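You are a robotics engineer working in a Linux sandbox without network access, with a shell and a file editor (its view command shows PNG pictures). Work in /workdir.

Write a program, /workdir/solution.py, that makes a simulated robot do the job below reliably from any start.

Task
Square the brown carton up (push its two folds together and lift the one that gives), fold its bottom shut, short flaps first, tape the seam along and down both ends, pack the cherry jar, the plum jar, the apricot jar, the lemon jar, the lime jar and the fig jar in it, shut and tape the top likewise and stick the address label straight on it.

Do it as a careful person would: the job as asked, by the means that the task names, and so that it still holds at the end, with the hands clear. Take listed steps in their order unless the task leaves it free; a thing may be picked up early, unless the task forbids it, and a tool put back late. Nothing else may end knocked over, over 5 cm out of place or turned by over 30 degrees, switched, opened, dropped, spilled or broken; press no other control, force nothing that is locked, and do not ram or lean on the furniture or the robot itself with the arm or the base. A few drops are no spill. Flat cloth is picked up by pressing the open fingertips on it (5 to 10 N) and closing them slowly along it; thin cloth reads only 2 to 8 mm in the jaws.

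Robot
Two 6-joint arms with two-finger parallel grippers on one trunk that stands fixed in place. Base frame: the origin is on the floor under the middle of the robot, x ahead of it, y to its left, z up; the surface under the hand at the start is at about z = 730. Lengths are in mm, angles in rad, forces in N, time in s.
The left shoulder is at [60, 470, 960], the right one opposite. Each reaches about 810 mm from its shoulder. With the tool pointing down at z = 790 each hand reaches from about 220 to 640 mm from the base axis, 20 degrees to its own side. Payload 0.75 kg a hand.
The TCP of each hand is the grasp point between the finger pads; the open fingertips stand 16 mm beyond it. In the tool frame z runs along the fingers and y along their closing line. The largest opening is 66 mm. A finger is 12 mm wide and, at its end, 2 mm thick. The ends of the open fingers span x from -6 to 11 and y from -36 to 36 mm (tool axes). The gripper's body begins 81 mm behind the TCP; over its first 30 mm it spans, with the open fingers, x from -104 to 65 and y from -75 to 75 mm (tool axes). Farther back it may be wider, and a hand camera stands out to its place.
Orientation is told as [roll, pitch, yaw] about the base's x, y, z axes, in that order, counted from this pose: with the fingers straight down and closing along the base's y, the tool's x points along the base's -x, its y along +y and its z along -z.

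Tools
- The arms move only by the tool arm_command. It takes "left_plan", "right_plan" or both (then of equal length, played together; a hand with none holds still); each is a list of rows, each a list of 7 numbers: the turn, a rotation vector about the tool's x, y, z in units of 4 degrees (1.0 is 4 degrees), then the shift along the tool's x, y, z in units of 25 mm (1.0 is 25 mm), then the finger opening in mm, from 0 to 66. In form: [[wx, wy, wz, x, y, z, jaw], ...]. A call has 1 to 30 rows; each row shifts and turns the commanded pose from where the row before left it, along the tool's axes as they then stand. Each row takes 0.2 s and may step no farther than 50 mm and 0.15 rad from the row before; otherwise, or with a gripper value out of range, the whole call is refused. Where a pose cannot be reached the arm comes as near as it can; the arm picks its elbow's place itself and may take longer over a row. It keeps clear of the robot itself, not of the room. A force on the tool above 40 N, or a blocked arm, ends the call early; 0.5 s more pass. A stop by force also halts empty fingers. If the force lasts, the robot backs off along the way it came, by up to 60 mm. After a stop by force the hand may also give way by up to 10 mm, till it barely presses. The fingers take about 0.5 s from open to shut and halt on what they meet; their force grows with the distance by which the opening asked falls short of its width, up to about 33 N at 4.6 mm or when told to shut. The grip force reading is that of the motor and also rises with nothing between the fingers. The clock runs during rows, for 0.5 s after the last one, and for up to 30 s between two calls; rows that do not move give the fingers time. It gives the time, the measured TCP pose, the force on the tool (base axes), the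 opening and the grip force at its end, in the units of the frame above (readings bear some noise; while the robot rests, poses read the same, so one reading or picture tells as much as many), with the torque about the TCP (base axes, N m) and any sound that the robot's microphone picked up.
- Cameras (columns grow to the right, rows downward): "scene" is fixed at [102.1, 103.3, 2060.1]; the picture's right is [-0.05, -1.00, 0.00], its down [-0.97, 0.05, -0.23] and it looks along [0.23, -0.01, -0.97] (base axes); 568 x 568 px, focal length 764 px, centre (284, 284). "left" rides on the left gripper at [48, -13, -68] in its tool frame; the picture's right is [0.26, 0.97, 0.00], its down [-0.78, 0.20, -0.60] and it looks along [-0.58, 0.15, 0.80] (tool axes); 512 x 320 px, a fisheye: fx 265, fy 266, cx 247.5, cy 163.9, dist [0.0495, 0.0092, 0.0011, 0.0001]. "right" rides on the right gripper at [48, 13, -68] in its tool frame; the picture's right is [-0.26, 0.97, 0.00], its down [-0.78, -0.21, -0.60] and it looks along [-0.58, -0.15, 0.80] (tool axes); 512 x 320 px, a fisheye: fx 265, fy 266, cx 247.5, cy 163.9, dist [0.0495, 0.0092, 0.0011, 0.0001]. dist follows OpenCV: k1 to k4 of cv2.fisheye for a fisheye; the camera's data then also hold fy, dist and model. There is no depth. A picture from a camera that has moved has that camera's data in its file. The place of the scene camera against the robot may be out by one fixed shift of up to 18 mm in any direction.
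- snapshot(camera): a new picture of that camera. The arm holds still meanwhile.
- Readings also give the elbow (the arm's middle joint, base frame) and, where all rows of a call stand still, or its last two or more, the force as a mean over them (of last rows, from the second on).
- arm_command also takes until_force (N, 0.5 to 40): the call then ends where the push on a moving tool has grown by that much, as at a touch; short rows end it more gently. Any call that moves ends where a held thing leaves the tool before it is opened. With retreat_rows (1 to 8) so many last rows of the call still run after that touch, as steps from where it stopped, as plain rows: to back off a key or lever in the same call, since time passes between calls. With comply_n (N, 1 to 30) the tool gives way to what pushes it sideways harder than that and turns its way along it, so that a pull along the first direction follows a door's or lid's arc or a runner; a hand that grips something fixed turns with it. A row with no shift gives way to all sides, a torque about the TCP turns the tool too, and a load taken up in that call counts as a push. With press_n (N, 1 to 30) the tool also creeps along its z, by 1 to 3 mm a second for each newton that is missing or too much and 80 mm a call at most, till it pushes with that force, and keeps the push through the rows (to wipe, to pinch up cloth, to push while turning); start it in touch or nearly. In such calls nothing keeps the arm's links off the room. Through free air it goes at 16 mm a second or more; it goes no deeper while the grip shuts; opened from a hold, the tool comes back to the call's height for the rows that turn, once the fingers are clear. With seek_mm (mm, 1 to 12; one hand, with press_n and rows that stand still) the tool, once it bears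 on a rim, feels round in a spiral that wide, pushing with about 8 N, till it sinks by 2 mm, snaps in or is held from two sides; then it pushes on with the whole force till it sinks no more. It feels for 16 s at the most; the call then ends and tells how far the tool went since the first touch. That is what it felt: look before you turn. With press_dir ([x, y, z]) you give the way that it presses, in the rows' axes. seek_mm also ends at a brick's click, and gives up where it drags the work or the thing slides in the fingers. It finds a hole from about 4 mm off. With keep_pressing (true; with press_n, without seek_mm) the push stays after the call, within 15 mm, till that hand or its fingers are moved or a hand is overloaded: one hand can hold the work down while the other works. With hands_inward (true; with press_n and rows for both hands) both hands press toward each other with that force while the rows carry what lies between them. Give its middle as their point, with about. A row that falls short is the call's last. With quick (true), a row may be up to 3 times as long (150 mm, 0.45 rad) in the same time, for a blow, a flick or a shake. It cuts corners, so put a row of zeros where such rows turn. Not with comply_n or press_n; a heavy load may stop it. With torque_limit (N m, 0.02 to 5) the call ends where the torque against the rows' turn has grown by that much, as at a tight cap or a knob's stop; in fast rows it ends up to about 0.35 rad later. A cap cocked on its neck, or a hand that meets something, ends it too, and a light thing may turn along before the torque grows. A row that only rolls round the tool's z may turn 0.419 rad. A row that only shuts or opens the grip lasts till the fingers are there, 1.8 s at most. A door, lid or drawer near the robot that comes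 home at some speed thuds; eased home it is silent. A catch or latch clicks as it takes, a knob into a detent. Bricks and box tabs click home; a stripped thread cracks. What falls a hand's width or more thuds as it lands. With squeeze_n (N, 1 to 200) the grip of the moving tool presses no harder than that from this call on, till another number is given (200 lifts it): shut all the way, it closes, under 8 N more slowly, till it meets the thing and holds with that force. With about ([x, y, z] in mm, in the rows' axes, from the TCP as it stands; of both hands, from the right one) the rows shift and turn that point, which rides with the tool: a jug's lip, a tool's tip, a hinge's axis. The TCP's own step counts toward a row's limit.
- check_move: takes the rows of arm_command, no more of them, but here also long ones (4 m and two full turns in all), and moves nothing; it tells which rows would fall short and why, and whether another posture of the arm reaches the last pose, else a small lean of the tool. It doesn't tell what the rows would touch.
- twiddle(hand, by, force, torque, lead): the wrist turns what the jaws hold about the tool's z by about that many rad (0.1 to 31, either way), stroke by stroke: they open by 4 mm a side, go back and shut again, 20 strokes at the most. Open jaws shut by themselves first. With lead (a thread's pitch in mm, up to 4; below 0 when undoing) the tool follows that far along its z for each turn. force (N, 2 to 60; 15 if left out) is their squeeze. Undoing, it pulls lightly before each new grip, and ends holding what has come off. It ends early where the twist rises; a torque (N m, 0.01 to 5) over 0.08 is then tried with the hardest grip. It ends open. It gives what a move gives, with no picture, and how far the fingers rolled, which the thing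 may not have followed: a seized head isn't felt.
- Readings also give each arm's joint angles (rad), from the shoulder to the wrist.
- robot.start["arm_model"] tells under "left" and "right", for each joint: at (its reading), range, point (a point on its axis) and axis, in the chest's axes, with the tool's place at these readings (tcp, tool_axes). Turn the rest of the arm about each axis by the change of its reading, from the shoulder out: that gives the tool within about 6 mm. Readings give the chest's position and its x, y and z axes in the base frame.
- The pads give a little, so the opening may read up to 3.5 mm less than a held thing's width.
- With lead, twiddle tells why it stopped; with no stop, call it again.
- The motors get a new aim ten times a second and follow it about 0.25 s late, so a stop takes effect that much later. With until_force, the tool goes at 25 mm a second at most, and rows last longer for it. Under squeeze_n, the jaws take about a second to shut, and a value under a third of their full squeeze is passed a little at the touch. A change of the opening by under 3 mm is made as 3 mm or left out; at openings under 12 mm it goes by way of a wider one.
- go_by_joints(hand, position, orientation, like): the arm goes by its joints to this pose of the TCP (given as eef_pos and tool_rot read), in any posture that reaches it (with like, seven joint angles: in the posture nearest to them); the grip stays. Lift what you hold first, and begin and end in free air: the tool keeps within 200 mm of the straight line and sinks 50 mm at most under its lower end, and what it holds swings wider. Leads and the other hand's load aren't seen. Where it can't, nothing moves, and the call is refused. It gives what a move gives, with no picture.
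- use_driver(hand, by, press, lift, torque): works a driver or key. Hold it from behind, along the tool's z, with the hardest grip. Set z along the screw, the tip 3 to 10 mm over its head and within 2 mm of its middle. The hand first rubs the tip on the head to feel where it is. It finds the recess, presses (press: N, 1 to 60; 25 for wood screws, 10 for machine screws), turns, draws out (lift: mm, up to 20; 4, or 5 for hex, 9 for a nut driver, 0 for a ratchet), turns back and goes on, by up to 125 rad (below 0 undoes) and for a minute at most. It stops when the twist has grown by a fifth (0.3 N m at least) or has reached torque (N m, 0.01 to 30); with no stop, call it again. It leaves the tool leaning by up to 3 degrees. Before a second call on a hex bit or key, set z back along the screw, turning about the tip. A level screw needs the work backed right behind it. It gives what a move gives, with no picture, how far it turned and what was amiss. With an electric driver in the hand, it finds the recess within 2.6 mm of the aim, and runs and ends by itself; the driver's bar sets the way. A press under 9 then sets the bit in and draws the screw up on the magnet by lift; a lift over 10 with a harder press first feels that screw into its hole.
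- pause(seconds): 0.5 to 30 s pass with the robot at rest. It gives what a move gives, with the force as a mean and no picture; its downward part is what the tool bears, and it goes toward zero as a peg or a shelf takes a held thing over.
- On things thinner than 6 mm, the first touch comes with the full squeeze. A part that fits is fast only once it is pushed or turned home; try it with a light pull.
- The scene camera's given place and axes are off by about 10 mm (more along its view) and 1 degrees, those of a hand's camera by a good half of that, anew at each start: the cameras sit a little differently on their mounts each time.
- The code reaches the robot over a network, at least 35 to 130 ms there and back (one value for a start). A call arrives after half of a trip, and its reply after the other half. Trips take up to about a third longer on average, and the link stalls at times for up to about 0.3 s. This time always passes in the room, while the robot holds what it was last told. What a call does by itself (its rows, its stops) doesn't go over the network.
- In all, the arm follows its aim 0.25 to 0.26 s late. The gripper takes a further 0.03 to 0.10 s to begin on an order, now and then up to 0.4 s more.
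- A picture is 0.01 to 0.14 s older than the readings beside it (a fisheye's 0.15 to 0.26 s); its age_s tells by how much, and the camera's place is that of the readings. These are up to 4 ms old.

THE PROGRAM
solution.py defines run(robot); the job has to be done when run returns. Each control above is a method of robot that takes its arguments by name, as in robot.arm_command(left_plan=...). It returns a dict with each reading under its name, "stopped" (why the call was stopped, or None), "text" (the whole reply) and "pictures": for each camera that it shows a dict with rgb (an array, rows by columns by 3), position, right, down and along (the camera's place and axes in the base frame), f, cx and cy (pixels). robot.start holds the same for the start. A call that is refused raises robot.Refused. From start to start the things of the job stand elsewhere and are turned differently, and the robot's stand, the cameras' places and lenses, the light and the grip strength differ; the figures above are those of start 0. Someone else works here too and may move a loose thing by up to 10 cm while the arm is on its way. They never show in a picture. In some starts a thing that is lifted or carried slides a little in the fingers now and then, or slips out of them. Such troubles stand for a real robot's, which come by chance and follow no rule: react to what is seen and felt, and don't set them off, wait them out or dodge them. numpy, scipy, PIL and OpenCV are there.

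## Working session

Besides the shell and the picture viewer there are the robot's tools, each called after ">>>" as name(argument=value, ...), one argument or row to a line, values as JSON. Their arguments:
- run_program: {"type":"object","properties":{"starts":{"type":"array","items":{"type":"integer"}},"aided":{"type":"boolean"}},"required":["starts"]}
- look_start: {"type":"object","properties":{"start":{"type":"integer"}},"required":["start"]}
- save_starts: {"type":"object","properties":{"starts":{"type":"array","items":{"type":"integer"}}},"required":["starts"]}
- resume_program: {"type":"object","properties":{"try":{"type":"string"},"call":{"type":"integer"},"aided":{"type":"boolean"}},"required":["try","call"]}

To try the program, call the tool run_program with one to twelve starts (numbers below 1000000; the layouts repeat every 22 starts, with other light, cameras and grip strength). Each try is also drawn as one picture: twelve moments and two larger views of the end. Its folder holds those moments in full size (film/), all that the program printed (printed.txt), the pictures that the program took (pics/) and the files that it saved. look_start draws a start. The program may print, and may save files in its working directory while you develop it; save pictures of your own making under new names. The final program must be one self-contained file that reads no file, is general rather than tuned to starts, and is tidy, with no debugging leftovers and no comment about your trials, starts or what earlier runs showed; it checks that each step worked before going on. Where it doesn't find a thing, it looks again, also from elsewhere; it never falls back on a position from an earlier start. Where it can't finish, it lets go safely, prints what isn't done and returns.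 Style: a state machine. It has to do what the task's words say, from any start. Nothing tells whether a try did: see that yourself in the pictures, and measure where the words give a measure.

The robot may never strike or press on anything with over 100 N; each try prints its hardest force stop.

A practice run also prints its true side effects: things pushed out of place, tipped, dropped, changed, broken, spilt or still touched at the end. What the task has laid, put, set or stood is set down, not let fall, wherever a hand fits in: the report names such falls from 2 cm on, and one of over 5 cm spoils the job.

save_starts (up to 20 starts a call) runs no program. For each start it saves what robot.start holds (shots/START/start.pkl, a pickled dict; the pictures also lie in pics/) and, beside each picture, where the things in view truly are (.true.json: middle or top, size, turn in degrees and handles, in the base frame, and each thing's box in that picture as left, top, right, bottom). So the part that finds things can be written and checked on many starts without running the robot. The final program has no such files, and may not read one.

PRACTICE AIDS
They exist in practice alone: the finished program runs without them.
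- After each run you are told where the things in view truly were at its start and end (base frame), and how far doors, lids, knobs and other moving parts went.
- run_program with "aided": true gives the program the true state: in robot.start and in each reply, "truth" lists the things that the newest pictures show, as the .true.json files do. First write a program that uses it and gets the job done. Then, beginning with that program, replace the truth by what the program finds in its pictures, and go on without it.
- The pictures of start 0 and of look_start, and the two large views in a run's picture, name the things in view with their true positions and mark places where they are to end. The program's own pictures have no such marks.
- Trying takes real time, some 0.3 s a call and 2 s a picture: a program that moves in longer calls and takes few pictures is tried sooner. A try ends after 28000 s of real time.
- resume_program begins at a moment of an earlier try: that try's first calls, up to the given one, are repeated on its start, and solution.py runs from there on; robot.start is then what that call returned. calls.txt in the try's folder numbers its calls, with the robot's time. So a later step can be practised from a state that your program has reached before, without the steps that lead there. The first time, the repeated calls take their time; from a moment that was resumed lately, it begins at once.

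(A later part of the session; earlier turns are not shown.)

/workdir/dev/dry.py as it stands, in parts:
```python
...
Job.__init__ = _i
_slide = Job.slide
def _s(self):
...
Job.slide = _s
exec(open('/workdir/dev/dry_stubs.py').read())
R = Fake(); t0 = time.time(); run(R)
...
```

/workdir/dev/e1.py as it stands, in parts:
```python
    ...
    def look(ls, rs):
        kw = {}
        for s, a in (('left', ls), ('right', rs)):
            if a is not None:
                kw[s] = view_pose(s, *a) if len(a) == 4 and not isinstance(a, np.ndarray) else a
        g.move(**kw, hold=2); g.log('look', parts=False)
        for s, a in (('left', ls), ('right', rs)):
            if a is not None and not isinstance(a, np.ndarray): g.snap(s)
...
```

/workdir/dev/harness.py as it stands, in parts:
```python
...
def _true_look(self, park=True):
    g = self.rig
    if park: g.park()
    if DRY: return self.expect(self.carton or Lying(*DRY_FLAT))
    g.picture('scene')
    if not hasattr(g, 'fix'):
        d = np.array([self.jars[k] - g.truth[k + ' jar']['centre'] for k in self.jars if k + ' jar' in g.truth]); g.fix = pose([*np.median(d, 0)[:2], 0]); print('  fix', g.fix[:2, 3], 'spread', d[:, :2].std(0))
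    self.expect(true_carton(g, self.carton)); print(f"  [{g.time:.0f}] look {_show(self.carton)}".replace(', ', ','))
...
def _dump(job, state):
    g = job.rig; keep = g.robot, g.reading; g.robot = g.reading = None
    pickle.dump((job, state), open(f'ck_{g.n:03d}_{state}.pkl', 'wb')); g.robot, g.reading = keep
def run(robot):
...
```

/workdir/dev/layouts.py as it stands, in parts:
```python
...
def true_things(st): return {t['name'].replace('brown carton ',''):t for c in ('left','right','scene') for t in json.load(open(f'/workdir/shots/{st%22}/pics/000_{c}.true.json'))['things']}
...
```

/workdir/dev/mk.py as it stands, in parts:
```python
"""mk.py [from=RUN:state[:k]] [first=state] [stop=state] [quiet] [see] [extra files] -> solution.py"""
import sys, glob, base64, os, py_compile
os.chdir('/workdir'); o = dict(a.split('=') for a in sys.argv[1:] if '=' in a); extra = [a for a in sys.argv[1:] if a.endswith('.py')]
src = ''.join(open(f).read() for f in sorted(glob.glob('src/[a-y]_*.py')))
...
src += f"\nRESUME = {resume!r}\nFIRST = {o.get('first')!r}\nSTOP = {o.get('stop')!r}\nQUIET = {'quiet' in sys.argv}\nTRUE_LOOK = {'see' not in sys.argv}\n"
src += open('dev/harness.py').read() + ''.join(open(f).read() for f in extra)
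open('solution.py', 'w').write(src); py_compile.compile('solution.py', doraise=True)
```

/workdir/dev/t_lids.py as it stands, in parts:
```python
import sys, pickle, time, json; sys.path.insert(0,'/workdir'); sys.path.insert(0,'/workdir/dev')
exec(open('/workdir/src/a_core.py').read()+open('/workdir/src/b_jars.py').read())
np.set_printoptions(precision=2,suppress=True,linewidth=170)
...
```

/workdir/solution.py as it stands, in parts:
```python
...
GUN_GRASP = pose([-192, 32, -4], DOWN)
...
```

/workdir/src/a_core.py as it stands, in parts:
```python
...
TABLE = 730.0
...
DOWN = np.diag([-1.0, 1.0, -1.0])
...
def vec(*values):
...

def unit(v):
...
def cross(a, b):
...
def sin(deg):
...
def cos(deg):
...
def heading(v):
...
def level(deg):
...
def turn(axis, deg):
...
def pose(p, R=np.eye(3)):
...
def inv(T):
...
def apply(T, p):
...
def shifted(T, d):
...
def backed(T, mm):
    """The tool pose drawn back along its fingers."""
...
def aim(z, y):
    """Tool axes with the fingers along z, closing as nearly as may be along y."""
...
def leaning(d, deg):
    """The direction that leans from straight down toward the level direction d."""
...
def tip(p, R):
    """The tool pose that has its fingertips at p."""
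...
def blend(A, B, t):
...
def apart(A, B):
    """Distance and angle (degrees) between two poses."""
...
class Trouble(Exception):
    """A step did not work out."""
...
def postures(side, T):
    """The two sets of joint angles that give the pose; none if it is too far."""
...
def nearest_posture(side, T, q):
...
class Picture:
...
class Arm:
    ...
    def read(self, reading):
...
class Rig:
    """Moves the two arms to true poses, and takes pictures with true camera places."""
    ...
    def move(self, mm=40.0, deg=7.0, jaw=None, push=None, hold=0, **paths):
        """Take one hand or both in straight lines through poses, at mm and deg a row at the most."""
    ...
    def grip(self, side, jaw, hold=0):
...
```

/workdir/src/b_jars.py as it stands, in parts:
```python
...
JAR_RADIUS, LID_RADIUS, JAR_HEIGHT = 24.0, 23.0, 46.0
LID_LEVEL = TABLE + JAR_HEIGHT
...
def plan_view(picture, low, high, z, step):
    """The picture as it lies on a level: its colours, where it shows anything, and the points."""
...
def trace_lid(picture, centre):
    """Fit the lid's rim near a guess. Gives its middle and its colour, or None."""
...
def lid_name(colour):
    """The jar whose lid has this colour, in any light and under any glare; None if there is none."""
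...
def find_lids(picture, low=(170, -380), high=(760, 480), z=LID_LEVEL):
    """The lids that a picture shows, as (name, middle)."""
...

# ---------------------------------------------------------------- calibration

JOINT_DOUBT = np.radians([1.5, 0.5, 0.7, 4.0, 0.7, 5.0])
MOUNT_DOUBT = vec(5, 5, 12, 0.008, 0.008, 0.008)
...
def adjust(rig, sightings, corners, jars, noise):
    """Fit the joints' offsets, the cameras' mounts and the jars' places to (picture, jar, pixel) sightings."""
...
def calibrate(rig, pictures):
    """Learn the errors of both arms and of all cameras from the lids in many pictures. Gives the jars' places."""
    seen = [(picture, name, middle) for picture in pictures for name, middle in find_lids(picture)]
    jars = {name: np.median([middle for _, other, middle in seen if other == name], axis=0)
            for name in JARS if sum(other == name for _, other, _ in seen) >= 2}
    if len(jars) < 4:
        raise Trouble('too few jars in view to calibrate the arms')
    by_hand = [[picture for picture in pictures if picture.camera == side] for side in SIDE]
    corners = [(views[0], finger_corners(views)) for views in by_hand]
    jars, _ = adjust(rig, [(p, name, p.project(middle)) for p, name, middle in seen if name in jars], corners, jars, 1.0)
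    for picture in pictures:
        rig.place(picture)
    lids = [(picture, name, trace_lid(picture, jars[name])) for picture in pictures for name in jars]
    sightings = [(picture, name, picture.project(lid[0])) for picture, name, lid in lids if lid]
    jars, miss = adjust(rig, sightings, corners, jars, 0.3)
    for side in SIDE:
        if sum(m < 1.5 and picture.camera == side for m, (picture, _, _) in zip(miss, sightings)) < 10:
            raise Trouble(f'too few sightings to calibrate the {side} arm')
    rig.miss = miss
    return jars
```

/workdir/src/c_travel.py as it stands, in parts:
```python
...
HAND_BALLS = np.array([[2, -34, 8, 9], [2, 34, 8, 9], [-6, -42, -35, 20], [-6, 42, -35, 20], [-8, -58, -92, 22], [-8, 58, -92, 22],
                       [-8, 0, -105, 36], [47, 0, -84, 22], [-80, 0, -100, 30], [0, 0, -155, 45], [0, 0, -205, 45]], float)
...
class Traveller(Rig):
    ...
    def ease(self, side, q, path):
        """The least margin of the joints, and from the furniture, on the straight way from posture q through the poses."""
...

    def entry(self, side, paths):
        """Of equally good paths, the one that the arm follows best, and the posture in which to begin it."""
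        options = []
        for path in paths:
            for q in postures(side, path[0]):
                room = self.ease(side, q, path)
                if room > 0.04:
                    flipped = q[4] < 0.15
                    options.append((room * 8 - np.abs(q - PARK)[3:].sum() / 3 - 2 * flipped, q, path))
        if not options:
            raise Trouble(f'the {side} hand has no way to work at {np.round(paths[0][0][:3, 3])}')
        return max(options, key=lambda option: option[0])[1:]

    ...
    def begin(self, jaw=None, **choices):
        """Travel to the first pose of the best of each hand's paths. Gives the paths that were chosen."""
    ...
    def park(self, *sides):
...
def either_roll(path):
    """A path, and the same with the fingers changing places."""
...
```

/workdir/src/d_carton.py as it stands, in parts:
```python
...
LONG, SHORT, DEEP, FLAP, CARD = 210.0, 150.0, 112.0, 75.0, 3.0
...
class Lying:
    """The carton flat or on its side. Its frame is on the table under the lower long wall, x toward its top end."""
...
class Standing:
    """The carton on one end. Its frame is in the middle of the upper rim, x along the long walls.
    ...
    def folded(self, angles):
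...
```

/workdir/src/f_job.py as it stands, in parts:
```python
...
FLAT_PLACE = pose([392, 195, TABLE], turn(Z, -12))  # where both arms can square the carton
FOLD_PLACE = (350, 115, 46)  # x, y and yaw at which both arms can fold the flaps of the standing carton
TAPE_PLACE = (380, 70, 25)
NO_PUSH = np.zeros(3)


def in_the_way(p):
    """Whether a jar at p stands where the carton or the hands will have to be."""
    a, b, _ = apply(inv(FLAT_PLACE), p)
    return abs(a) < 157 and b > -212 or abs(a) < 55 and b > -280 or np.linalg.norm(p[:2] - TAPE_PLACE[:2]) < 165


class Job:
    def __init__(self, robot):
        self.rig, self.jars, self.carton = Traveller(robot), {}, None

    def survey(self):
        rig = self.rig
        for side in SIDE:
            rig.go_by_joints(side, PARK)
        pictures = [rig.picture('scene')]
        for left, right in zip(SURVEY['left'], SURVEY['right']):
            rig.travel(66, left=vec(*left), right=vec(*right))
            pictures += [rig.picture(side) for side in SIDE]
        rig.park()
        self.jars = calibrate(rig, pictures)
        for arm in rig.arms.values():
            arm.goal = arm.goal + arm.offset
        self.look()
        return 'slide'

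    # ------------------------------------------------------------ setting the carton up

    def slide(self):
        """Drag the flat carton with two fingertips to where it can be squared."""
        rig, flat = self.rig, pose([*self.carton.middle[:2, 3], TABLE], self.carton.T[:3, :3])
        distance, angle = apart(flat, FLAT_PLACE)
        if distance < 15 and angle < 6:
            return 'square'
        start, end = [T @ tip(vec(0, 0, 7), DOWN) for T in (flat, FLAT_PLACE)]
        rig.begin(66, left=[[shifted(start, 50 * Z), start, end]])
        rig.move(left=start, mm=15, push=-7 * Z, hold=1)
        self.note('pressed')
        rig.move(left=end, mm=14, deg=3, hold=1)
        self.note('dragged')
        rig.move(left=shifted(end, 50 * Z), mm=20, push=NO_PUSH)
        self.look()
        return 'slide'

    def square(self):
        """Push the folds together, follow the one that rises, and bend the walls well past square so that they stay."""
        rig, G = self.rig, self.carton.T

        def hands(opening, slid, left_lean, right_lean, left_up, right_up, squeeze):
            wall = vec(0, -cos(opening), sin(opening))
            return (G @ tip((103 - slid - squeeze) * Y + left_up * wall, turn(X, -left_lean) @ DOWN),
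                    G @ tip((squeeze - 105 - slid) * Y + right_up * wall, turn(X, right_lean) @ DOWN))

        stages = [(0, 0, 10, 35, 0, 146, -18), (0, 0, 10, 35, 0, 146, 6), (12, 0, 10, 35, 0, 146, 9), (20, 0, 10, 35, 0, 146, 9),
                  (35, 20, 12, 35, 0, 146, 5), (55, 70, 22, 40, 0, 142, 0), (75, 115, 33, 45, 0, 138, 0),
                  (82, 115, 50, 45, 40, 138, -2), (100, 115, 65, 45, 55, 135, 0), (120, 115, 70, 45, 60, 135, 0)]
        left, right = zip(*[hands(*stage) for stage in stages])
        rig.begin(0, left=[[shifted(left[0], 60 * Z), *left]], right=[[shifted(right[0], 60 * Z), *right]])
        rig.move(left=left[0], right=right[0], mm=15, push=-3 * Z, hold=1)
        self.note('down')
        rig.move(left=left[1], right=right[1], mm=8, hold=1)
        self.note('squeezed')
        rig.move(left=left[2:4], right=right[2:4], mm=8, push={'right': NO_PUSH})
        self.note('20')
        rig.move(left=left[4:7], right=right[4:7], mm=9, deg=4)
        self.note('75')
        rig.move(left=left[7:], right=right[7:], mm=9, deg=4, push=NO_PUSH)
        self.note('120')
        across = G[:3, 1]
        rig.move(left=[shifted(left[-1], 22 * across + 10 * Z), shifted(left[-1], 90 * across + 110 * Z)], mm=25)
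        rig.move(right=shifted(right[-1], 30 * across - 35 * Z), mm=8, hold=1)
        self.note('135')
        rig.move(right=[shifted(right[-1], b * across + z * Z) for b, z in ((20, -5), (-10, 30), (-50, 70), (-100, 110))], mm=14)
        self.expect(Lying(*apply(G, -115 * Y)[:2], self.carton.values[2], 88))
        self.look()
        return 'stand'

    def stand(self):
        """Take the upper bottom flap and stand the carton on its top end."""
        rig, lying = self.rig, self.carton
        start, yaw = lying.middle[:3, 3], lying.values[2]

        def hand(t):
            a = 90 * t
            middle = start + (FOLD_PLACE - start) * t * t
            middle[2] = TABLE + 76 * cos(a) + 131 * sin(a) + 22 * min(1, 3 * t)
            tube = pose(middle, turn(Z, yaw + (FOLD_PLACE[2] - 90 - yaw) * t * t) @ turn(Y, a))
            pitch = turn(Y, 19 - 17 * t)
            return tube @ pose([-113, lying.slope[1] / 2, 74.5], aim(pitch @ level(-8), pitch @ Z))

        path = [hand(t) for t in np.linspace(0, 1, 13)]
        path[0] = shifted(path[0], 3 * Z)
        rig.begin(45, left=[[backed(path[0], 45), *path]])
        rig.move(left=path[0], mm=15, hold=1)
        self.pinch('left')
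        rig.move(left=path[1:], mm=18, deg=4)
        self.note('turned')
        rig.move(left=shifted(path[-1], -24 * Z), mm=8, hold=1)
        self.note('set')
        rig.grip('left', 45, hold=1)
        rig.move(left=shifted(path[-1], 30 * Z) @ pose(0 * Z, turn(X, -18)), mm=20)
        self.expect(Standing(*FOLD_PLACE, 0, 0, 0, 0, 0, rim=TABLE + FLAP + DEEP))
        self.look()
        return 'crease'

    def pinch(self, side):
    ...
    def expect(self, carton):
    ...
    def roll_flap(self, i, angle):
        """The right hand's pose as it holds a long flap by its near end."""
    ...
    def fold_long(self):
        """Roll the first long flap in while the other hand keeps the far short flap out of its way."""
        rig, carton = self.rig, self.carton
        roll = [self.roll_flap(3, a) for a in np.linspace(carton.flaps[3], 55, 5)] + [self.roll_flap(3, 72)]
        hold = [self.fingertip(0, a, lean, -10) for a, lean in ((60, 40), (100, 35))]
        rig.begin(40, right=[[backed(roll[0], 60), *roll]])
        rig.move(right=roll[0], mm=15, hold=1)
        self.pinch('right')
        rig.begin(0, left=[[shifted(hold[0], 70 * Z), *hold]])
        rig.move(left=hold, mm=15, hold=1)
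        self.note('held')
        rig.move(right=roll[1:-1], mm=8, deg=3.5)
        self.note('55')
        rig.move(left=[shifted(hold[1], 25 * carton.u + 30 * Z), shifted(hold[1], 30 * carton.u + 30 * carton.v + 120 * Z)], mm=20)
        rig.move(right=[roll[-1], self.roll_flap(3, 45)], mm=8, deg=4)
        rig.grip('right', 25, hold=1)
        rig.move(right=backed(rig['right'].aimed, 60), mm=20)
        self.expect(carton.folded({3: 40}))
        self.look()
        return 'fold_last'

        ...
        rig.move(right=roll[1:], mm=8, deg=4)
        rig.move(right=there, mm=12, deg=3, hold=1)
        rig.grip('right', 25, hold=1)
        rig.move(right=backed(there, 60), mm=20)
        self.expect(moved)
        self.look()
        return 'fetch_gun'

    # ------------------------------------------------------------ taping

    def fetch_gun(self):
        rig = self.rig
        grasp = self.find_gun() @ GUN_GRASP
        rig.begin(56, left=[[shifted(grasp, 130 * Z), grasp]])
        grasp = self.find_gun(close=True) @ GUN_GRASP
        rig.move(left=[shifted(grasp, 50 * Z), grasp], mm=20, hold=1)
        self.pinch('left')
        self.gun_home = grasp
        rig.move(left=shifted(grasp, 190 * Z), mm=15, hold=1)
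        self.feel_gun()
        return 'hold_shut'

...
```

```bash
cd /workdir; python3 - <<'E'
s=open('src/f_job.py').read()
s=s.replace("TAPE_PLACE = (380, 70, 25)\n","TAPE_PLACE = (345, 60, 27)\nPACK_PLACE = (325, 38, 46)\nTOP_TAPE_PLACE = (378, 0, 33)\n")
s=s.replace("np.linalg.norm(p[:2] - TAPE_PLACE[:2]) < 165","math.hypot(p[0] - 335, p[1] - 50) < 168")
s=s.replace('''        self.look()
        return 'slide'

    # ------------------------------------------------------------ setting''','''        self.look()
        return 'make_room'

    # ------------------------------------------------------------ handling jars

    def jar_paths(self, name, lean):
        """The ways down to a jar, with the hand leaning so, on which the fingers clear the other jars."""
        others = [p for other, p in self.jars.items() if other != name]
        paths = []
        for yaw in range(0, 360, 15):
            T = jar_hold(self.jars[name], yaw, lean)
            fingers = apply(T, [[2, -37, 8], [2, 37, 8]])
            if all(np.linalg.norm((fingers - p)[:, :2], axis=1).min() > JAR_RADIUS + 15 for p in others):
                paths.append([shifted(backed(T, 45), 45 * Z), backed(T, 45), T])
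        return paths

    def take_jar(self, name, side, lean):
        rig = self.rig
        for _ in range(3):
            path, = rig.begin(66, **{side: self.jar_paths(name, lean)})
            shift = self.find_jar(name, side) - self.jars[name]
            self.jars[name] = self.jars[name] + shift
            if np.linalg.norm(shift) < 12:
                break
        path = [shifted(T, shift) for T in path]
        rig.move(**{side: path[1:]}, mm=16, hold=1)
        self.note('at jar')
        rig.grip(side, 0, hold=2)
        rig.loads[side] = [[0, 0, 17, 30]]
        rig.move(**{side: shifted(path[-1], 85 * Z)}, mm=20)
        self.note('lifted')
        if rig[side].gap < 38:
            raise Trouble(f'the {name} jar is not in the hand')

    def set_jar(self, side, path, jaw):
        rig = self.rig
        rig.move(**{side: path[1:]}, mm=14, hold=1)
        self.note('jar down')
        held = rig[side].gap > 38
        rig.grip(side, jaw, hold=1)
        rig.loads[side] = ()
        rig.move(**{side: path[-2::-1]}, mm=22)
        if not held:
            raise Trouble('the jar has slipped out of the hand')

    def carry_choice(self, name, options):
        """Of (lean, path) options for setting a jar down, the first for which one hand can also take it."""
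        for lean, path in options:
            for side in ('right', 'left'):
                if self.rig.can(side, [path]) and self.rig.can(side, self.jar_paths(name, lean)):
                    return side, lean, path
        raise Trouble(f'no hand can carry the {name} jar')

    def make_room(self):
        """Stand the jars that are in the way to one side."""
        names = [name for name, p in self.jars.items() if in_the_way(p)]
        if not names:
            return 'slide'
        name = min(names, key=lambda name: self.jars[name][1])
        spots = [p for p in self.free_spots() if not in_the_way(p)
                 and all(np.linalg.norm(p - q) > 70 for other, q in self.jars.items() if other != name)]
        spots.sort(key=lambda p: np.linalg.norm(p - self.jars[name]))

        def options():
            for spot in spots[:30]:
                others = [p for other, p in self.jars.items() if other != name]
                for lean in (15, 30, 0):
                    for yaw in (45, 75, 15, 105, -15, -45, -75):
                        T = jar_hold(spot, yaw, lean)
                        fingers = apply(T, [[2, -37, 8], [2, 37, 8]])
                        if all(np.linalg.norm((fingers - p)[:, :2], axis=1).min() > JAR_RADIUS + 18 for p in others):
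                            yield lean, [shifted(T, 85 * Z), shifted(T, 50 * Z), T]

        side, lean, path = self.carry_choice(name, options())
        self.take_jar(name, side, lean)
        self.rig.begin(**{side: [path]})
        self.set_jar(side, path, 62)
        self.jars[name] = apply(path[-1], JAR_IN_HAND) + 9 * Z
        if len(names) == 1:
            self.look()
        return 'make_room'

    # ------------------------------------------------------------ setting''')
s=s.replace('''class Job:
''','''JAR_IN_HAND = vec(2, 0, 4)


def jar_hold(lid, yaw, lean):
    """The pose in which a hand holds a jar by its top, leaning toward the heading yaw."""
    R = aim(leaning(level(yaw), lean), level(yaw + 90))
    return pose(lid - 9 * Z - R @ JAR_IN_HAND, R)


class Job:
''')
a=s.index("        rig.move(right=[roll[-1], self.roll_flap(3, 45)], mm=8, deg=4)"); b=s.index("    # ------------------------------------------------------------ taping")
s=s[:a]+'''        rig.park('left')
        rig.move(right=[roll[-1], self.roll_flap(3, 50)], mm=8, deg=4)
        self.expect(Standing(*self.tape_place(), carton.skew, 85, carton.flaps[1], 85, 40, rim=carton.rim))
        rig.move(right=[self.roll_flap(3, 50), self.roll_flap(3, 43)], mm=12, deg=3, hold=1)
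        rig.grip('right', 25, hold=1)
        rig.move(right=backed(rig['right'].aimed, 60), mm=20)
        self.look()
        return 'fold_last'

    def tape_place(self):
        return TAPE_PLACE if self.carton.rim > 880 else TOP_TAPE_PLACE

    def fold_last(self):
        rig, carton = self.rig, self.carton
        roll = [self.roll_flap(1, a) for a in (*np.linspace(carton.flaps[1], 72, 6), 45)]
        roll, = rig.begin(40, right=either_roll([backed(roll[0], 60), *roll, backed(roll[-1], 60)]))
        rig.move(right=roll[1], mm=15, hold=1)
        self.pinch('right')
        rig.move(right=roll[2:-1], mm=8, deg=4)
        rig.grip('right', 25, hold=1)
        rig.move(right=roll[-1], mm=20)
        self.expect(carton.folded({1: 40}))
        self.look()
        return 'fetch_gun'

'''+s[b:]
open('src/f_job.py','w').write(s)
s=open('src/c_travel.py').read()
s=s.replace('''    def entry(self, side, paths):''','''    def can(self, side, paths):
        return any(self.ease(side, q, path) > 0.25 for path in paths for q in postures(side, path[0])[:1])

    def entry(self, side, paths):''')
open('src/c_travel.py','w').write(s)
s=open('src/b_jars.py').read()
s=s.replace('''

# ---------------------------------------------------------------- calibration''','''

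def bare_spots(picture):
    """Places on the table, at the level of a lid, where the picture shows room for a jar."""
    colours, shown, points = plan_view(picture, (190, -350), (680, 320), TABLE, 5.0)
    bare = shown & (colours.min(2) > 0.5) & (np.ptp(colours, axis=2) < 0.14)
    room = cv2.distanceTransform(np.pad(bare, 1).astype(np.uint8), cv2.DIST_L2, 5)[1:-1, 1:-1] * 5
    return points[::3, ::3][room[::3, ::3] > 44] + JAR_HEIGHT * Z


# ---------------------------------------------------------------- calibration''')
s=s.replace("jars, miss = adjust(rig, sightings, corners, jars, 0.3)","jars, miss = adjust(rig, sightings, corners, jars, 0.6)")
open('src/b_jars.py','w').write(s)
s=open('src/f_job.py').read()
s=s.replace('''    def jar_paths(self''','''    def find_jar(self, name, side):
        """Where a jar is now, as the hand's camera sees it or, failing that, the scene camera."""
        for camera in (side, 'scene'):
            if camera == 'scene':
                self.rig.park()
            picture = self.rig.picture(camera)
            lid = trace_lid(picture, self.jars[name])
            if lid and lid_name(lid[1]) == name:
                return lid[0]
            found = [p for other, p in find_lids(picture) if other == name]
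            if found:
                return min(found, key=lambda p: np.linalg.norm(p - self.jars[name]))
        raise Trouble(f'the {name} jar is not to be seen')

    def free_spots(self):
        return bare_spots(self.scene)

    def jar_paths(self''')
open('src/f_job.py','w').write(s)
s=open('dev/harness.py').read()
s=s.replace("    g.picture('scene')\n    if not hasattr(g, 'fix')","    self.scene = g.picture('scene')\n    if not hasattr(g, 'fix')")
s=s.replace("pickle.dump((job, state)","sc = job.__dict__.pop('scene', None); job.scene = sc if state == 'make_room' else None; pickle.dump((job, state)").replace("; g.robot, g.reading = keep","; g.robot, g.reading = keep; job.scene = sc")
open('dev/harness.py','w').write(s)
E
cat > dev/dry_stubs.py <<'E'
Job.find_jar = lambda self, name, side: self.jars[name]
Job.free_spots = lambda self: bare_spots(Picture('scene', self.rig.robot.start['pictures']['scene'])) if 0 else [vec(x, y, LID_LEVEL) for x in range(260, 540, 15) for y in range(-280, 0, 15)]
_grip = Rig.grip
def _g(self, side, jaw, hold=0):
    _grip(self, side, 47 if jaw == 0 and self.state in ('make_room', 'pack') else jaw, hold)
Rig.grip = _g
E
python3 dev/mk.py && timeout 300 python3 dev/dry.py 0
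```

```text
survey @0
   by joints left
   by joints right
make_room @24
make_room @33
slide @33
slide @38
square @38
stand @48
crease @56
fold_short @70
fold_long @75
fold_last @90
fetch_gun @97
TROUBLE the left hand has no way to work at [368. 491. 881.] [1151, 755, 695]
survey       left=0.32 room=104 right=0.40 arms=63 t=30
make_room    right=0.60 room=57 arms=339 t=45
slide        left=0.36 room=38 arms=428 t=55
square       left=0.36 room=-2 right=0.28 arms=142 t=82
stand        left=0.36 room=-1 arms=252 t=102
crease       left=0.36 room=168 arms=221 t=129
fold_short   left=0.36 room=83 right=0.60 arms=64 t=146
fold_long    right=0.60 room=42 arms=121 t=192 left=0.36
fold_last    right=0.54 room=36 arms=189 t=215
cpu 2.9
```

```bash
cd /workdir; python3 - <<'E'
s=open('src/f_job.py').read()
a=s.index("        grasp = self.find_gun() @ GUN_GRASP"); b=s.index("        self.pinch('left')\n        self.gun_home")
s=s[:a]+'''        gun = self.find_gun()
        for _ in range(3):
            rig.begin(56, left=[self.gun_path(gun)])
            gun, last = self.find_gun(close=True), gun
            if apart(gun, last)[0] < 25:
                break
        path = self.gun_path(gun)
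        grasp = path[-1]
        rig.begin(left=[path[1:]])
        rig.move(left=path[2:], mm=16, hold=1)
'''+s[b:]
s=s.replace('''    def fetch_gun(self):''','''    def gun_path(self, gun):
        """From a view over the roll down to the handle; a little askew where the wrist would be at its end."""
        for askew in (0, 4, -4, 8, -8, 12, -12):
            grasp = gun @ GUN_GRASP @ pose(0 * Z, turn(Z, askew))
            path = [shifted(grasp, 100 * gun[:3, 0] + 150 * Z), shifted(grasp, 100 * Z), shifted(grasp, 45 * Z), grasp]
            if self.rig.can('left', [path], 0.06):
                return path
        raise Trouble('the tape gun is out of reach')

    def fetch_gun(self):''')
open('src/f_job.py','w').write(s)
s=open('src/c_travel.py').read()
s=s.replace('''    def can(self, side, paths):
        return any(self.ease(side, q, path) > 0.25''','''    def can(self, side, paths, least=0.25):
        return any(self.ease(side, q, path) > least''')
open('src/c_travel.py','w').write(s)
E
python3 dev/mk.py && timeout 300 python3 dev/dry.py 0; python3 dev/mk.py stop=fetch_gun
```

```text
survey @0
   by joints left
   by joints right
make_room @24
make_room @33
slide @33
slide @38
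square @38
stand @48
crease @56
fold_short @70
fold_long @75
fold_last @90
fetch_gun @97
hold_shut @103
tape @107
   by joints left
return_gun @128
   by joints left
survey       left=0.32 room=104 right=0.40 arms=63 t=30
make_room    right=0.60 room=57 arms=339 t=45
slide        left=0.36 room=38 arms=428 t=55
square       left=0.36 room=-2 right=0.28 arms=142 t=82
stand        left=0.36 room=-1 arms=252 t=102
crease       left=0.36 room=168 arms=221 t=129
fold_short   left=0.36 room=83 right=0.60 arms=64 t=146
fold_long    right=0.60 room=42 arms=121 t=192 left=0.36
fold_last    right=0.54 room=36 arms=189 t=215
fetch_gun    left=0.10 room=36 arms=523 t=233
hold_shut    right=0.27 room=149 arms=282 t=242
tape         left=0.12 room=146 arms=29 t=288 right=0.28
return_gun   left=0.12 room=38 arms=524 t=308
cpu 3.7
```

>>> run_program(
  starts=[0],
  aided=true,
)

```text
start 0: the program ran to its end; ended at 145 s after 101 calls; force stops 0; side effects: none; picture: runs/042_start0/film.png
truly, at the start (base frame, mm): cherry jar middle [352.0, -91.0, 753.0], turned 42.0 degrees; brown carton inside top [357.0, 255.0, 808.0], turned -90.0 degrees; plum jar middle [296.0, -181.0, 753.0], turned 144.0 degrees; apricot jar middle [512.0, -121.0, 753.0], turned -179.0 degrees; lemon jar middle [577.0, 97.0, 753.0], turned -28.0 degrees; lime jar middle [504.0, -38.0, 753.0], turned -81.0 degrees; fig jar middle [438.0, -191.0, 753.0], turned 176.0 degrees; address label middle [624.0, -114.0, 805.0], turned -76.0 degrees; brown carton back wall middle [406.0, 105.0, 741.0], turned to 178.0 degrees (shut 90.0, open 0.0); brown carton back bottom flap middle [312.0, 105.0, 741.0], turned to 0.0 degrees (shut 90.0, open 0.0); brown carton right wall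 middle [406.0, 75.0, 734.0], turned to 2.0 degrees (shut 90.0, open 0.0); brown carton right bottom flap middle [316.0, 75.0, 734.0], turned to -0.0 degrees (shut 90.0, open 0.0); brown carton back top flap middle [500.0, 105.0, 741.0], turned to 0.0 degrees (shut 90.0, open 0.0); brown carton left wall middle [407.0, 285.0, 738.0], turned to 2.0 degrees (shut 90.0, open 0.0); brown carton front bottom flap middle [313.0, 255.0, 732.0], turned to 0.0 degrees (shut 90.0, open 0.0); brown carton left bottom flap middle [317.0, 285.0, 738.0], turned to 0.0 degrees (shut 90.0, open 0.0)
truly, at the end (base frame, mm): cherry jar middle [281.0, -117.0, 753.0], turned 42.0 degrees; brown carton inside top [355.0, 269.0, 808.0], turned -95.0 degrees; plum jar middle [296.0, -181.0, 753.0], turned 144.0 degrees; apricot jar middle [512.0, -121.0, 753.0], turned -179.0 degrees; lemon jar middle [577.0, 97.0, 753.0], turned -28.0 degrees; lime jar middle [504.0, -38.0, 753.0], turned -81.0 degrees; fig jar middle [438.0, -191.0, 753.0], turned 176.0 degrees; address label middle [624.0, -114.0, 805.0], turned -76.0 degrees; growing cup middle [295.0, -335.0, 752.0], turned -90.0 degrees; chives name plate middle [280.0, -435.0, 754.0], turned -90.0 degrees; growing cup middle [385.0, -335.0, 752.0], turned -90.0 degrees; brown carton left bottom flap middle [317.0, 302.0, 738.0], turned to 0.0 degrees (shut 90.0, open 0.0); brown carton front bottom flap middle [310.0, 273.0, 732.0], turned to 0.1 degrees (shut 90.0, open 0.0); thyme name plate middle [280.0, -510.0, 754.0], turned -90.0 degrees; brown carton left wall middle [407.0, 294.0, 738.0], turned to 2.0 degrees (shut 90.0, open 0.0); growing cup middle [475.0, -335.0, 752.0], turned -90.0 degrees
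truly, parts that move: brown carton back wall turns from 90 (shut) to 0 (open) degrees: 178 at the start, 178 to 178 on the way, 178 at the end; brown carton back bottom flap turns from 90 (shut) to 0 (open) degrees: 0 at the start, 0 to 0 on the way, 0 at the end; brown carton right wall turns from 90 (shut) to 0 (open) degrees: 2 at the start, 2 to 2 on the way, 2 at the end; brown carton right bottom flap turns from 90 (shut) to 0 (open) degrees: -0 at the start, -0 to -0 on the way, -0 at the end; brown carton back top flap turns from 90 (shut) to 0 (open) degrees: 0 at the start, 0 to 0 on the way, 0 at the end; brown carton left wall turns from 90 (shut) to 0 (open) degrees: 2 at the start, 2 to 2 on the way, 2 at the end; brown carton front bottom flap turns from 90 (shut) to 0 (open) degrees: 0 at the start, 0 to 0.1 on the way, 0.1 at the end; brown carton left bottom flap turns from 90 (shut) to 0 (open) degrees: 0 at the start, 0 to 0 on the way, 0 at the end
survey @0
  fix [1.4  3.62] spread [1.18 0.84]
  [38] look L[409,259,0,2] t[0.02,1.0,0.01]
make_room @26
  [46] at jar R e[2,-1,0] 0d F[-3,-4,1] g66 L[408,259,0,2] t[0.01,1.0,0.0]
  [49] lifted R e[1,-2,-2] 0d F[0,0,-4] g47 L[408,259,0,2] t[0.01,1.0,0.0]
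  [53] jar down R e[3,-3,0] 1d F[1,2,2] g47 L[407,259,0,2] t[0.0,1.0,-0.01]
  [58] look L[409,259,0,2] t[0.02,1.0,0.01]
make_room @41
slide @41
  [63] pressed L e[-2,-1,6] 0d F[-8,6,30] g66 L[410,257,-1,2] t[-0.0,1.0,-0.0]
  [65] dragged L e[5,-8,7] 2d F[8,-8,9] g66 L[408,260,-1,2] t[-0.0,1.0,-0.0]
  [69] look L[403,266,-1,2] t[0.01,1.0,0.01]
slide @48
  [76] pressed L e[-2,0,6] 0d F[-4,4,28] g66 L[404,265,-1,2] t[-0.0,1.0,-0.0]
  [77] dragged L e[2,-5,7] 2d F[3,-5,11] g66 L[404,265,-1,2] t[-0.0,1.0,-0.0]
  [81] look L[404,267,0,2] t[0.02,1.0,0.01]
slide @57
  [86] pressed L e[1,2,6] 0d F[-9,8,28] g65 L[406,264,-1,2] t[-0.0,1.0,0.0]
  [88] dragged L e[6,-2,6] 1d F[7,-5,10] g66 L[407,264,-1,2] t[-0.0,1.0,-0.0]
  [91] look L[404,267,-1,2] t[0.01,1.0,0.01]
slide @64
  [96] pressed L e[-1,1,6] 0d F[-3,5,31] g66 L[407,264,-2,2] t[-0.0,1.0,0.01]
  [97] dragged L e[4,-3,7] 1d F[5,-5,10] g66 L[407,264,-2,2] t[-0.0,1.0,-0.0]
  [101] look L[404,268,-2,2] t[0.01,1.0,0.01]
slide @70
  [108] pressed L e[1,2,6] 0d F[-5,4,23] g66 L[405,267,-2,2] t[-0.0,1.0,0.0]
  [110] dragged L e[4,0,6] 1d F[5,-3,9] g66 L[405,266,-2,2] t[-0.0,1.0,-0.0]
  [113] look L[404,268,-2,2] t[0.01,1.0,0.01]
slide @79
  [118] pressed L e[0,0,6] 0d F[-7,6,26] g65 L[406,265,-3,2] t[-0.0,1.0,-0.0]
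  [120] dragged L e[5,-3,6] 1d F[4,-5,10] g66 L[408,265,-3,2] t[-0.0,1.0,-0.0]
  [124] look L[405,268,-4,2] t[0.02,1.0,0.01]
slide @86
  [128] pressed L e[-1,0,6] 1d F[-7,6,30] g65 L[407,266,-4,2] t[-0.0,1.0,-0.0]
  [130] dragged L e[4,-3,6] 1d F[4,-5,12] g66 L[408,266,-5,2] t[-0.0,1.0,-0.0]
  [133] look L[406,268,-5,2] t[0.02,1.0,0.01]
slide @92
  [140] pressed L e[-3,-3,6] 0d F[-5,5,28] g66 L[408,266,-5,2] t[-0.0,1.0,-0.0]
  [142] dragged L e[0,-4,6] 1d F[4,-4,10] g66 L[408,266,-5,2] t[-0.0,1.0,0.01]
  [145] look L[406,268,-5,2] t[0.01,1.0,0.0]
slide @101
```

```bash
cd /workdir; python3 - <<'E'
s=open('src/f_job.py').read()
a=s.index("    def slide(self):"); b=s.index("        across = G[:3, 1]")
s=s[:a]+'''    def slide(self):
        """If the flat carton lies far off, push it nearer with two fingertips astride a corner."""
        rig, flat = self.rig, self.carton.middle
        way = (FLAT_PLACE - flat)[:3, 3] * (1, 1, 0)
        if np.linalg.norm(way) < 90:
            return 'square'
        corner = max((vec(a, b, 0) for a in (-1, 1) for b in (-1, 1)), key=lambda c: -way @ flat[:3, :3] @ (c * FLAT_HALF))
        inward = -unit(flat[:3, :3] @ corner)
        touch = apply(flat, corner * FLAT_HALF) * (1, 1, 0) + TABLE * Z + 28 * inward
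        side = 'left' if touch[1] > 0 else 'right'
        start = tip(touch, aim(-Z, cross(Z, inward)))
        path = [shifted(start, 55 * Z - 22 * inward), shifted(start, -22 * inward), start, shifted(start, 0.8 * way)]
        path, = rig.begin(66, **{side: either_roll(path)})
        rig.move(**{side: path[1]}, mm=15, push=-2 * Z)
        rig.move(**{side: path[2:]}, mm=12)
        self.note('pushed')
        rig.move(**{side: shifted(path[-1], 55 * Z - 15 * inward)}, mm=20, push=NO_PUSH)
        self.expect(Lying(*(self.carton.values + (*(0.8 * way[:2]), 0, 0))))
        self.look()
        return 'make_room'

    def square(self):
        """Push the folds together, follow the one that rises, and bend the walls well past square so that they stay."""
        rig, found, G = self.rig, self.carton.T, FLAT_PLACE @ pose(75 * Y)

        def hands(G, opening, slid, left_lean, right_lean, left_up, right_up, squeeze):
            wall, R = vec(0, -cos(opening), sin(opening)), blend(G, FLAT_PLACE, 0.6)[:3, :3]
            return (tip(apply(G, (105 - slid - squeeze) * Y + left_up * wall), R @ turn(X, -left_lean) @ DOWN),
                    tip(apply(G, (squeeze - 105 - slid) * Y + right_up * wall), R @ turn(X, right_lean) @ DOWN))

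        stages = [(found, 0, 0, 10, 35, 0, 150, -17), (found, 0, 0, 10, 35, 0, 150, 5), (blend(found, G, 0.5), 0, 0, 10, 35, 0, 150, 5),
                  (G, 0, 0, 10, 35, 0, 150, 7), (G, 12, 0, 10, 35, 0, 146, 9), (G, 20, 0, 10, 35, 0, 146, 9),
                  (G, 35, 20, 12, 35, 0, 146, 5), (G, 55, 70, 22, 40, 0, 142, 0), (G, 75, 115, 33, 45, 0, 138, 0),
                  (G, 82, 115, 50, 45, 40, 138, -2), (G, 100, 115, 65, 45, 55, 135, 0), (G, 120, 115, 70, 45, 60, 135, 0)]
        left, right = zip(*[hands(*stage) for stage in stages])
        rig.begin(0, left=[[shifted(left[0], 60 * Z), *left]], right=[[shifted(right[0], 60 * Z), *right]])
        rig.move(left=left[0], right=right[0], mm=15, push=-2 * Z, hold=1)
        self.note('down')
        rig.move(left=left[1], right=right[1], mm=8, hold=1)
        self.note('squeezed')
        rig.move(left=left[2:4], right=right[2:4], mm=9, deg=3)
        self.note('carried')
        rig.move(left=left[4:6], right=right[4:6], mm=8, push={'right': NO_PUSH})
        self.note('20')
        rig.move(left=left[6:9], right=right[6:9], mm=9, deg=4)
        self.note('75')
        rig.move(left=left[9:], right=right[9:], mm=9, deg=4, push=NO_PUSH)
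        self.note('120')
'''+s[b:]
s=s.replace("Lying(*apply(G, -115 * Y)[:2], self.carton.values[2], 88)","Lying(*apply(G, -115 * Y)[:2], heading(G[:3, 0]), 88)")
a=s.index("def in_the_way(p):"); b=s.index("JAR_IN_HAND =")
s=s[:a]+'''def in_the_way(p, flat):
    """Whether a jar at p stands where the carton or the hands will have to be, with the flat carton's middle at flat."""
    for t in (0, 0.3, 0.6, 1):
        a, b, _ = apply(inv(blend(flat, FLAT_PLACE, t)), p)
        if abs(a) < 152 and abs(b) < 201 or abs(a) < 50 and abs(b) < 275:
            return True
    return math.hypot(p[0] - 335, p[1] - 50) < 168


'''+s[b:]
s=s.replace("if in_the_way(p)]","if in_the_way(p, self.carton.middle)]").replace("if not in_the_way(p)\n","if not in_the_way(p, self.carton.middle)\n")
s=s.replace("NO_PUSH = np","FLAT_HALF = vec(DEEP / 2 + FLAP, (LONG + SHORT) / 2, 0)\nNO_PUSH = np")
open('src/f_job.py','w').write(s)
s=open('dev/dry.py').read()
a=s.index("_slide = Job.slide"); b=s.index("exec(open('/workdir/dev/dry_stubs")
open('dev/dry.py','w').write(s[:a]+s[b:])
E
python3 dev/mk.py stop=crease; for i in 3 5 7 9 13 14 15 21; do timeout 300 python3 dev/dry.py $i | tr '\n' ';' | sed 's/  */ /g; s/survey.*joints right;//; s/survey left[^;]*;//'; echo; done
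```

```text
make_room @24;make_room @32;make_room @40;make_room @49;slide @49;square @49;stand @60;make_room right=0.26 room=33 arms=234 t=74;square left=0.36 room=-2 right=0.24 arms=144 t=104;stand left=0.36 room=-1 arms=252 t=124;cpu 2.9;
make_room @24;make_room @32;make_room @40;make_room @49;slide @49;square @49;stand @60;make_room right=0.30 room=34 arms=240 t=72;square left=0.36 room=-2 right=0.26 arms=144 t=102;stand left=0.36 room=-1 arms=252 t=122;cpu 2.9;
make_room @24;make_room @33;slide @33;square @33;stand @44;make_room right=0.58 room=57 arms=342 t=45;square left=0.36 room=-2 right=0.28 arms=144 t=75;stand left=0.36 room=-1 arms=252 t=96;cpu 2.0;
make_room @24;make_room @32;make_room @41;slide @41;square @41;stand @52;make_room right=0.35 room=27 arms=269 t=59;square left=0.36 room=-2 right=0.28 arms=144 t=89;stand left=0.36 room=-1 arms=252 t=110;cpu 2.5;
make_room @24;make_room @32;make_room @41;slide @41;TROUBLE the right hand has no way to work at [199. -26. 801.] [993, 755, 695];make_room right=0.51 room=40 arms=320 t=59;cpu 1.8;
make_room @24;make_room @32;make_room @40;make_room @49;slide @49;square @49;stand @60;make_room right=0.32 room=41 arms=255 t=73;square left=0.36 room=-2 right=0.26 arms=144 t=104;stand left=0.36 room=-1 arms=252 t=124;cpu 2.9;
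make_room @24;make_room @33;slide @33;square @33;stand @44;make_room right=0.38 room=57 arms=298 t=46;square left=0.36 room=-5 right=0.28 arms=144 t=76;stand left=0.36 room=-1 arms=252 t=97;cpu 2.0;
make_room @24;make_room @32;TROUBLE no hand can carry the lime jar [970, 948];make_room right=0.60 room=49 arms=286 t=44;cpu 2.9;
```

```bash
cd /workdir; python3 - <<'E'
s=open('src/f_job.py').read()
a=s.index("    def jar_paths(self"); b=s.index("    def take_jar(")
s=s[:a]+'''    def clear_of_jars(self, T, name):
        """Whether the open hand at T keeps off all jars but the named one."""
        points, radii = apply(T, HAND_BALLS[:, :3]), HAND_BALLS[:, 3]
        for other, p in self.jars.items():
            beside, above = np.linalg.norm((points - p)[:, :2], axis=1) - JAR_RADIUS, points[:, 2] - p[2]
            if other != name and np.min(np.hypot(np.maximum(beside, 0), np.maximum(above, 0)) - radii) < 5:
                return False
        return True

    def jar_paths(self, name, lid, lean):
        """The ways down to a jar's place with the hand leaning so."""
        holds = [jar_hold(lid, yaw, lean) for yaw in range(0, 360, 15)]
        return [[shifted(backed(T, 35), 50 * Z), backed(T, 35), T] for T in holds if self.clear_of_jars(T, name)]

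'''+s[b:]
s=s.replace("self.jar_paths(name, lean)","self.jar_paths(name, self.jars[name], lean)")
a=s.index("    def carry_choice("); b=s.index("    # ------------------------------------------------------------ setting")
s=s[:a]+'''    def holds_for(self, name):
        """The hands and leans with which a jar can be taken."""
        return [(side, lean) for lean in (12, 28, 42) for side in ('right', 'left')
                if self.rig.can(side, self.jar_paths(name, self.jars[name], lean))]

    def make_room(self):
        """Stand the jars that are in the way to one side."""
        flat = self.carton.middle
        spots = [p for p in self.free_spots() if not in_the_way(p, flat)]
        for name in sorted((name for name, p in self.jars.items() if in_the_way(p, flat)), key=lambda name: self.jars[name][1]):
            holds = self.holds_for(name)
            for spot in sorted(spots, key=lambda p: np.linalg.norm(p - self.jars[name])):
                if any(np.linalg.norm(spot - p) < 70 for other, p in self.jars.items() if other != name):
                    continue
                for side, lean in holds:
                    paths = self.jar_paths(name, spot, lean)
                    if self.rig.can(side, paths):
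                        self.take_jar(name, side, lean)
                        self.set_jar(side, *self.rig.begin(**{side: paths}), jaw=62)
                        self.jars[name] = spot
                        return 'make_room'
        self.look()
        return 'slide'

'''+s[b:]
s=s.replace("        if np.linalg.norm(way) < 90:\n            return 'square'","        if np.linalg.norm(way) < (110 if way[0] > 0 else 90):\n            return 'square'")
open('src/f_job.py','w').write(s)
s=open('src/b_jars.py').read()
s=s.replace("(190, -350), (680, 320)","(190, -350), (700, 430)")
open('src/b_jars.py','w').write(s)
E
cat > dev/dry_stubs.py <<'E'
Job.find_jar = lambda self, name, side: self.jars[name]
def _spots(self):
    lab = true_things(st).get('address label', {'centre': [600, -100]})['centre']; lo = {21: -125, 3: -225, 14: -225}.get(st, -275); out = []
    for x in range(260, 610, 15):
        for y in range(lo, 400, 15):
            p = vec(x, y, LID_LEVEL)
            if np.abs(p[:2] - lab[:2]).max() > 110 and np.max(np.abs(apply(inv(self.carton.middle), p))[:2] - FLAT_HALF[:2]) > 44: out.append(p)
    return out
Job.free_spots = _spots
_grip = Rig.grip
def _g(self, side, jaw, hold=0):
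    _grip(self, side, 47 if jaw == 0 and self.state in ('make_room', 'pack') else jaw, hold)
Rig.grip = _g
E
python3 dev/mk.py stop=crease; for i in 13 21; do timeout 300 python3 dev/dry.py $i | tr '\n' ';' | sed 's/  */ /g; s/survey.*joints right;//; s/survey left[^;]*;//'; echo; done; python3 dev/mk.py from=042:slide first=square stop=fetch_gun
```

```text
make_room @24;make_room @32;make_room @40;slide @41;square @41;stand @52;make_room right=0.49 room=32 arms=316 t=59;square left=0.36 room=-2 right=0.28 arms=144 t=90;stand left=0.36 room=-1 arms=252 t=111;cpu 1.9;
make_room @24;make_room @32;make_room @40;make_room @48;slide @49;make_room @54;make_room @62;slide @63;square @63;stand @74;make_room right=0.26 room=32 arms=-39 t=108 left=0.25;slide left=0.36 room=31 arms=520 t=90;square left=0.36 room=-2 right=0.12 arms=144 t=139;stand left=0.36 room=-1 arms=252 t=160;cpu 2.7;
resume 042_start0 41 41 58.4 s snapshot
```

>>> resume_program(
  try="042_start0",
  call=41,
  aided=true,
)

```text
start 0: the program ran to its end; ended at 67 s after 7 calls; force stops 1, the hardest at 40 N; side effects: none; picture: runs/043_start0/film.png
truly, at the start (base frame, mm): cherry jar middle [352.0, -91.0, 753.0], turned 42.0 degrees; brown carton inside top [357.0, 255.0, 808.0], turned -90.0 degrees; plum jar middle [296.0, -181.0, 753.0], turned 144.0 degrees; apricot jar middle [512.0, -121.0, 753.0], turned -179.0 degrees; lemon jar middle [577.0, 97.0, 753.0], turned -28.0 degrees; lime jar middle [504.0, -38.0, 753.0], turned -81.0 degrees; fig jar middle [438.0, -191.0, 753.0], turned 176.0 degrees; address label middle [624.0, -114.0, 805.0], turned -76.0 degrees; brown carton back wall middle [406.0, 105.0, 741.0], turned to 178.0 degrees (shut 90.0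, open 0.0); brown carton back bottom flap middle [312.0, 105.0, 741.0], turned to 0.0 degrees (shut 90.0, open 0.0); brown carton right wall middle [406.0, 75.0, 734.0], turned to 2.0 degrees (shut 90.0, open 0.0); brown carton right bottom flap middle [316.0, 75.0, 734.0], turned to -0.0 degrees (shut 90.0, open 0.0); brown carton back top flap middle [500.0, 105.0, 741.0], turned to 0.0 degrees (shut 90.0, open 0.0); brown carton left wall middle [407.0, 285.0, 738.0], turned to 2.0 degrees (shut 90.0, open 0.0); brown carton front bottom flap middle [313.0, 255.0, 732.0], turned to 0.0 degrees (shut 90.0, open 0.0); brown carton left bottom flap middle [317.0, 285.0, 738.0], turned to 0.0 degrees (shut 90.0, open 0.0)
truly, at the end (base frame, mm): cherry jar middle [281.0, -117.0, 753.0], turned 42.0 degrees; brown carton inside top [357.0, 255.0, 808.0], turned -90.0 degrees; plum jar middle [296.0, -181.0, 753.0], turned 144.0 degrees; apricot jar middle [512.0, -121.0, 753.0], turned -179.0 degrees; lemon jar middle [577.0, 97.0, 753.0], turned -28.0 degrees; lime jar middle [504.0, -38.0, 753.0], turned -81.0 degrees; fig jar middle [438.0, -191.0, 753.0], turned 176.0 degrees; address label middle [624.0, -114.0, 805.0], turned -76.0 degrees; brown carton right wall middle [406.0, 75.0, 734.0], turned to 2.0 degrees (shut 90.0, open 0.0); brown carton left wall middle [407.0, 285.0, 738.0], turned to 2.0 degrees (shut 90.0, open 0.0); red tape gun middle [409.0, 472.0, 759.0], turned -2.0 degrees; brown carton back wall middle [406.0, 105.0, 741.0], turned to 178.0 degrees (shut 90.0, open 0.0); brown carton right bottom flap middle [316.0, 75.0, 734.0], turned to -0.0 degrees (shut 90.0, open 0.0); brown carton left top flap middle [497.0, 285.0, 738.0],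 turned to 0.0 degrees (shut 90.0, open 0.0); brown carton left bottom flap middle [317.0, 285.0, 738.0], turned to 0.0 degrees (shut 90.0, open 0.0); brown carton back top flap middle [500.0, 105.0, 741.0], turned to 0.0 degrees (shut 90.0, open 0.0)
truly, parts that move: brown carton back wall turns from 90 (shut) to 0 (open) degrees: 178 at the start, 178 to 178 on the way, 178 at the end; brown carton back bottom flap turns from 90 (shut) to 0 (open) degrees: 0 at the start, 0 to 0 on the way, 0 at the end; brown carton right wall turns from 90 (shut) to 0 (open) degrees: 2 at the start, 2 to 2 on the way, 2 at the end; brown carton right bottom flap turns from 90 (shut) to 0 (open) degrees: -0 at the start, -0 to -0 on the way, -0 at the end; brown carton back top flap turns from 90 (shut) to 0 (open) degrees: 0 at the start, 0 to 0 on the way, 0 at the end; brown carton left wall turns from 90 (shut) to 0 (open) degrees: 2 at the start, 2 to 2 on the way, 2 at the end; brown carton front bottom flap turns from 90 (shut) to 0 (open) degrees: 0 at the start, 0 to 0 on the way, 0 at the end; brown carton left bottom flap turns from 90 (shut) to 0 (open) degrees: 0 at the start, 0 to 0 on the way, 0 at the end
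square @41
  [66] down L e[-6,2,0] 1d F[-10,4,17] g0 R e[-2,2,2] 0d F[-8,-10,11] g0 L[408,259,0,2] t[0.01,1.0,0.02]
  note: ['stopped in row 4 (left hand): the force on the tool passed its limit at 40 N (the readings are from after the stop); the commanded pose is now the mea']
TROUBLE a move was cut short: stopped in row 4 (left hand): the force on the tool passed its limit at 40 N (the readings are from after the stop); the commanded pose is now the measured one [1009, 380, 404]
  [67] at L e[0,0,0] 0d F[2,-6,7] g9 R e[0,0,1] 0d F[3,4,2] g0 L[409,259,0,2] t[0.01,1.0,0.02]
```

```bash
cd /workdir; sed -i "s/        rig = self.rig\n        for _ in range(3):/X/" src/f_job.py; python3 - <<'E'
s=open('/workdir/src/f_job.py').read()
s=s.replace('''        rig = self.rig
        for _ in range(3):
            path, = rig.begin(66''','''        rig = self.rig
        rig.park(other(side))
        for _ in range(3):
            path, = rig.begin(66''')
open('/workdir/src/f_job.py','w').write(s)
E
cat > dev/x1.py <<'E'
def probe(self):
    rig, G = self.rig, self.carton.T
    R = blend(G, FLAT_PLACE, 0.6)[:3, :3]
    L = lambda sq, z: tip(apply(G, (105 - sq) * Y + z * Z), R @ turn(X, -10) @ DOWN)
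    Q = lambda sq, z: tip(apply(G, (sq - 255) * Y + z * Z), R @ turn(X, 35) @ DOWN)
    rig.begin(0, left=[[L(-17, 60), L(-17, 0)]], right=[[Q(-17, 60), Q(-17, 0)]])
    def show(tag):
        self.note(tag); m = rig['left']; print('      lag', np.degrees(nearest_posture('left', m.sent, m.angles) - m.angles), m.way)
    for z in (12, 6, 2, 0, -3):
        rig.move(left=L(-17, z), right=Q(-17, z), mm=15, hold=1); show(f'z{z}')
    for sq in (-10, -4, 0, 3, 6):
        rig.move(left=L(sq, -1), right=Q(sq, -1), mm=15, hold=1); show(f'sq{sq}')
    rig.picture('left'); rig.picture('right')
    return 'end'
Job.probe = probe
E
python3 dev/mk.py from=042:slide first=probe dev/x1.py
```

```text
resume 042_start0 41 41 58.4 s snapshot
```

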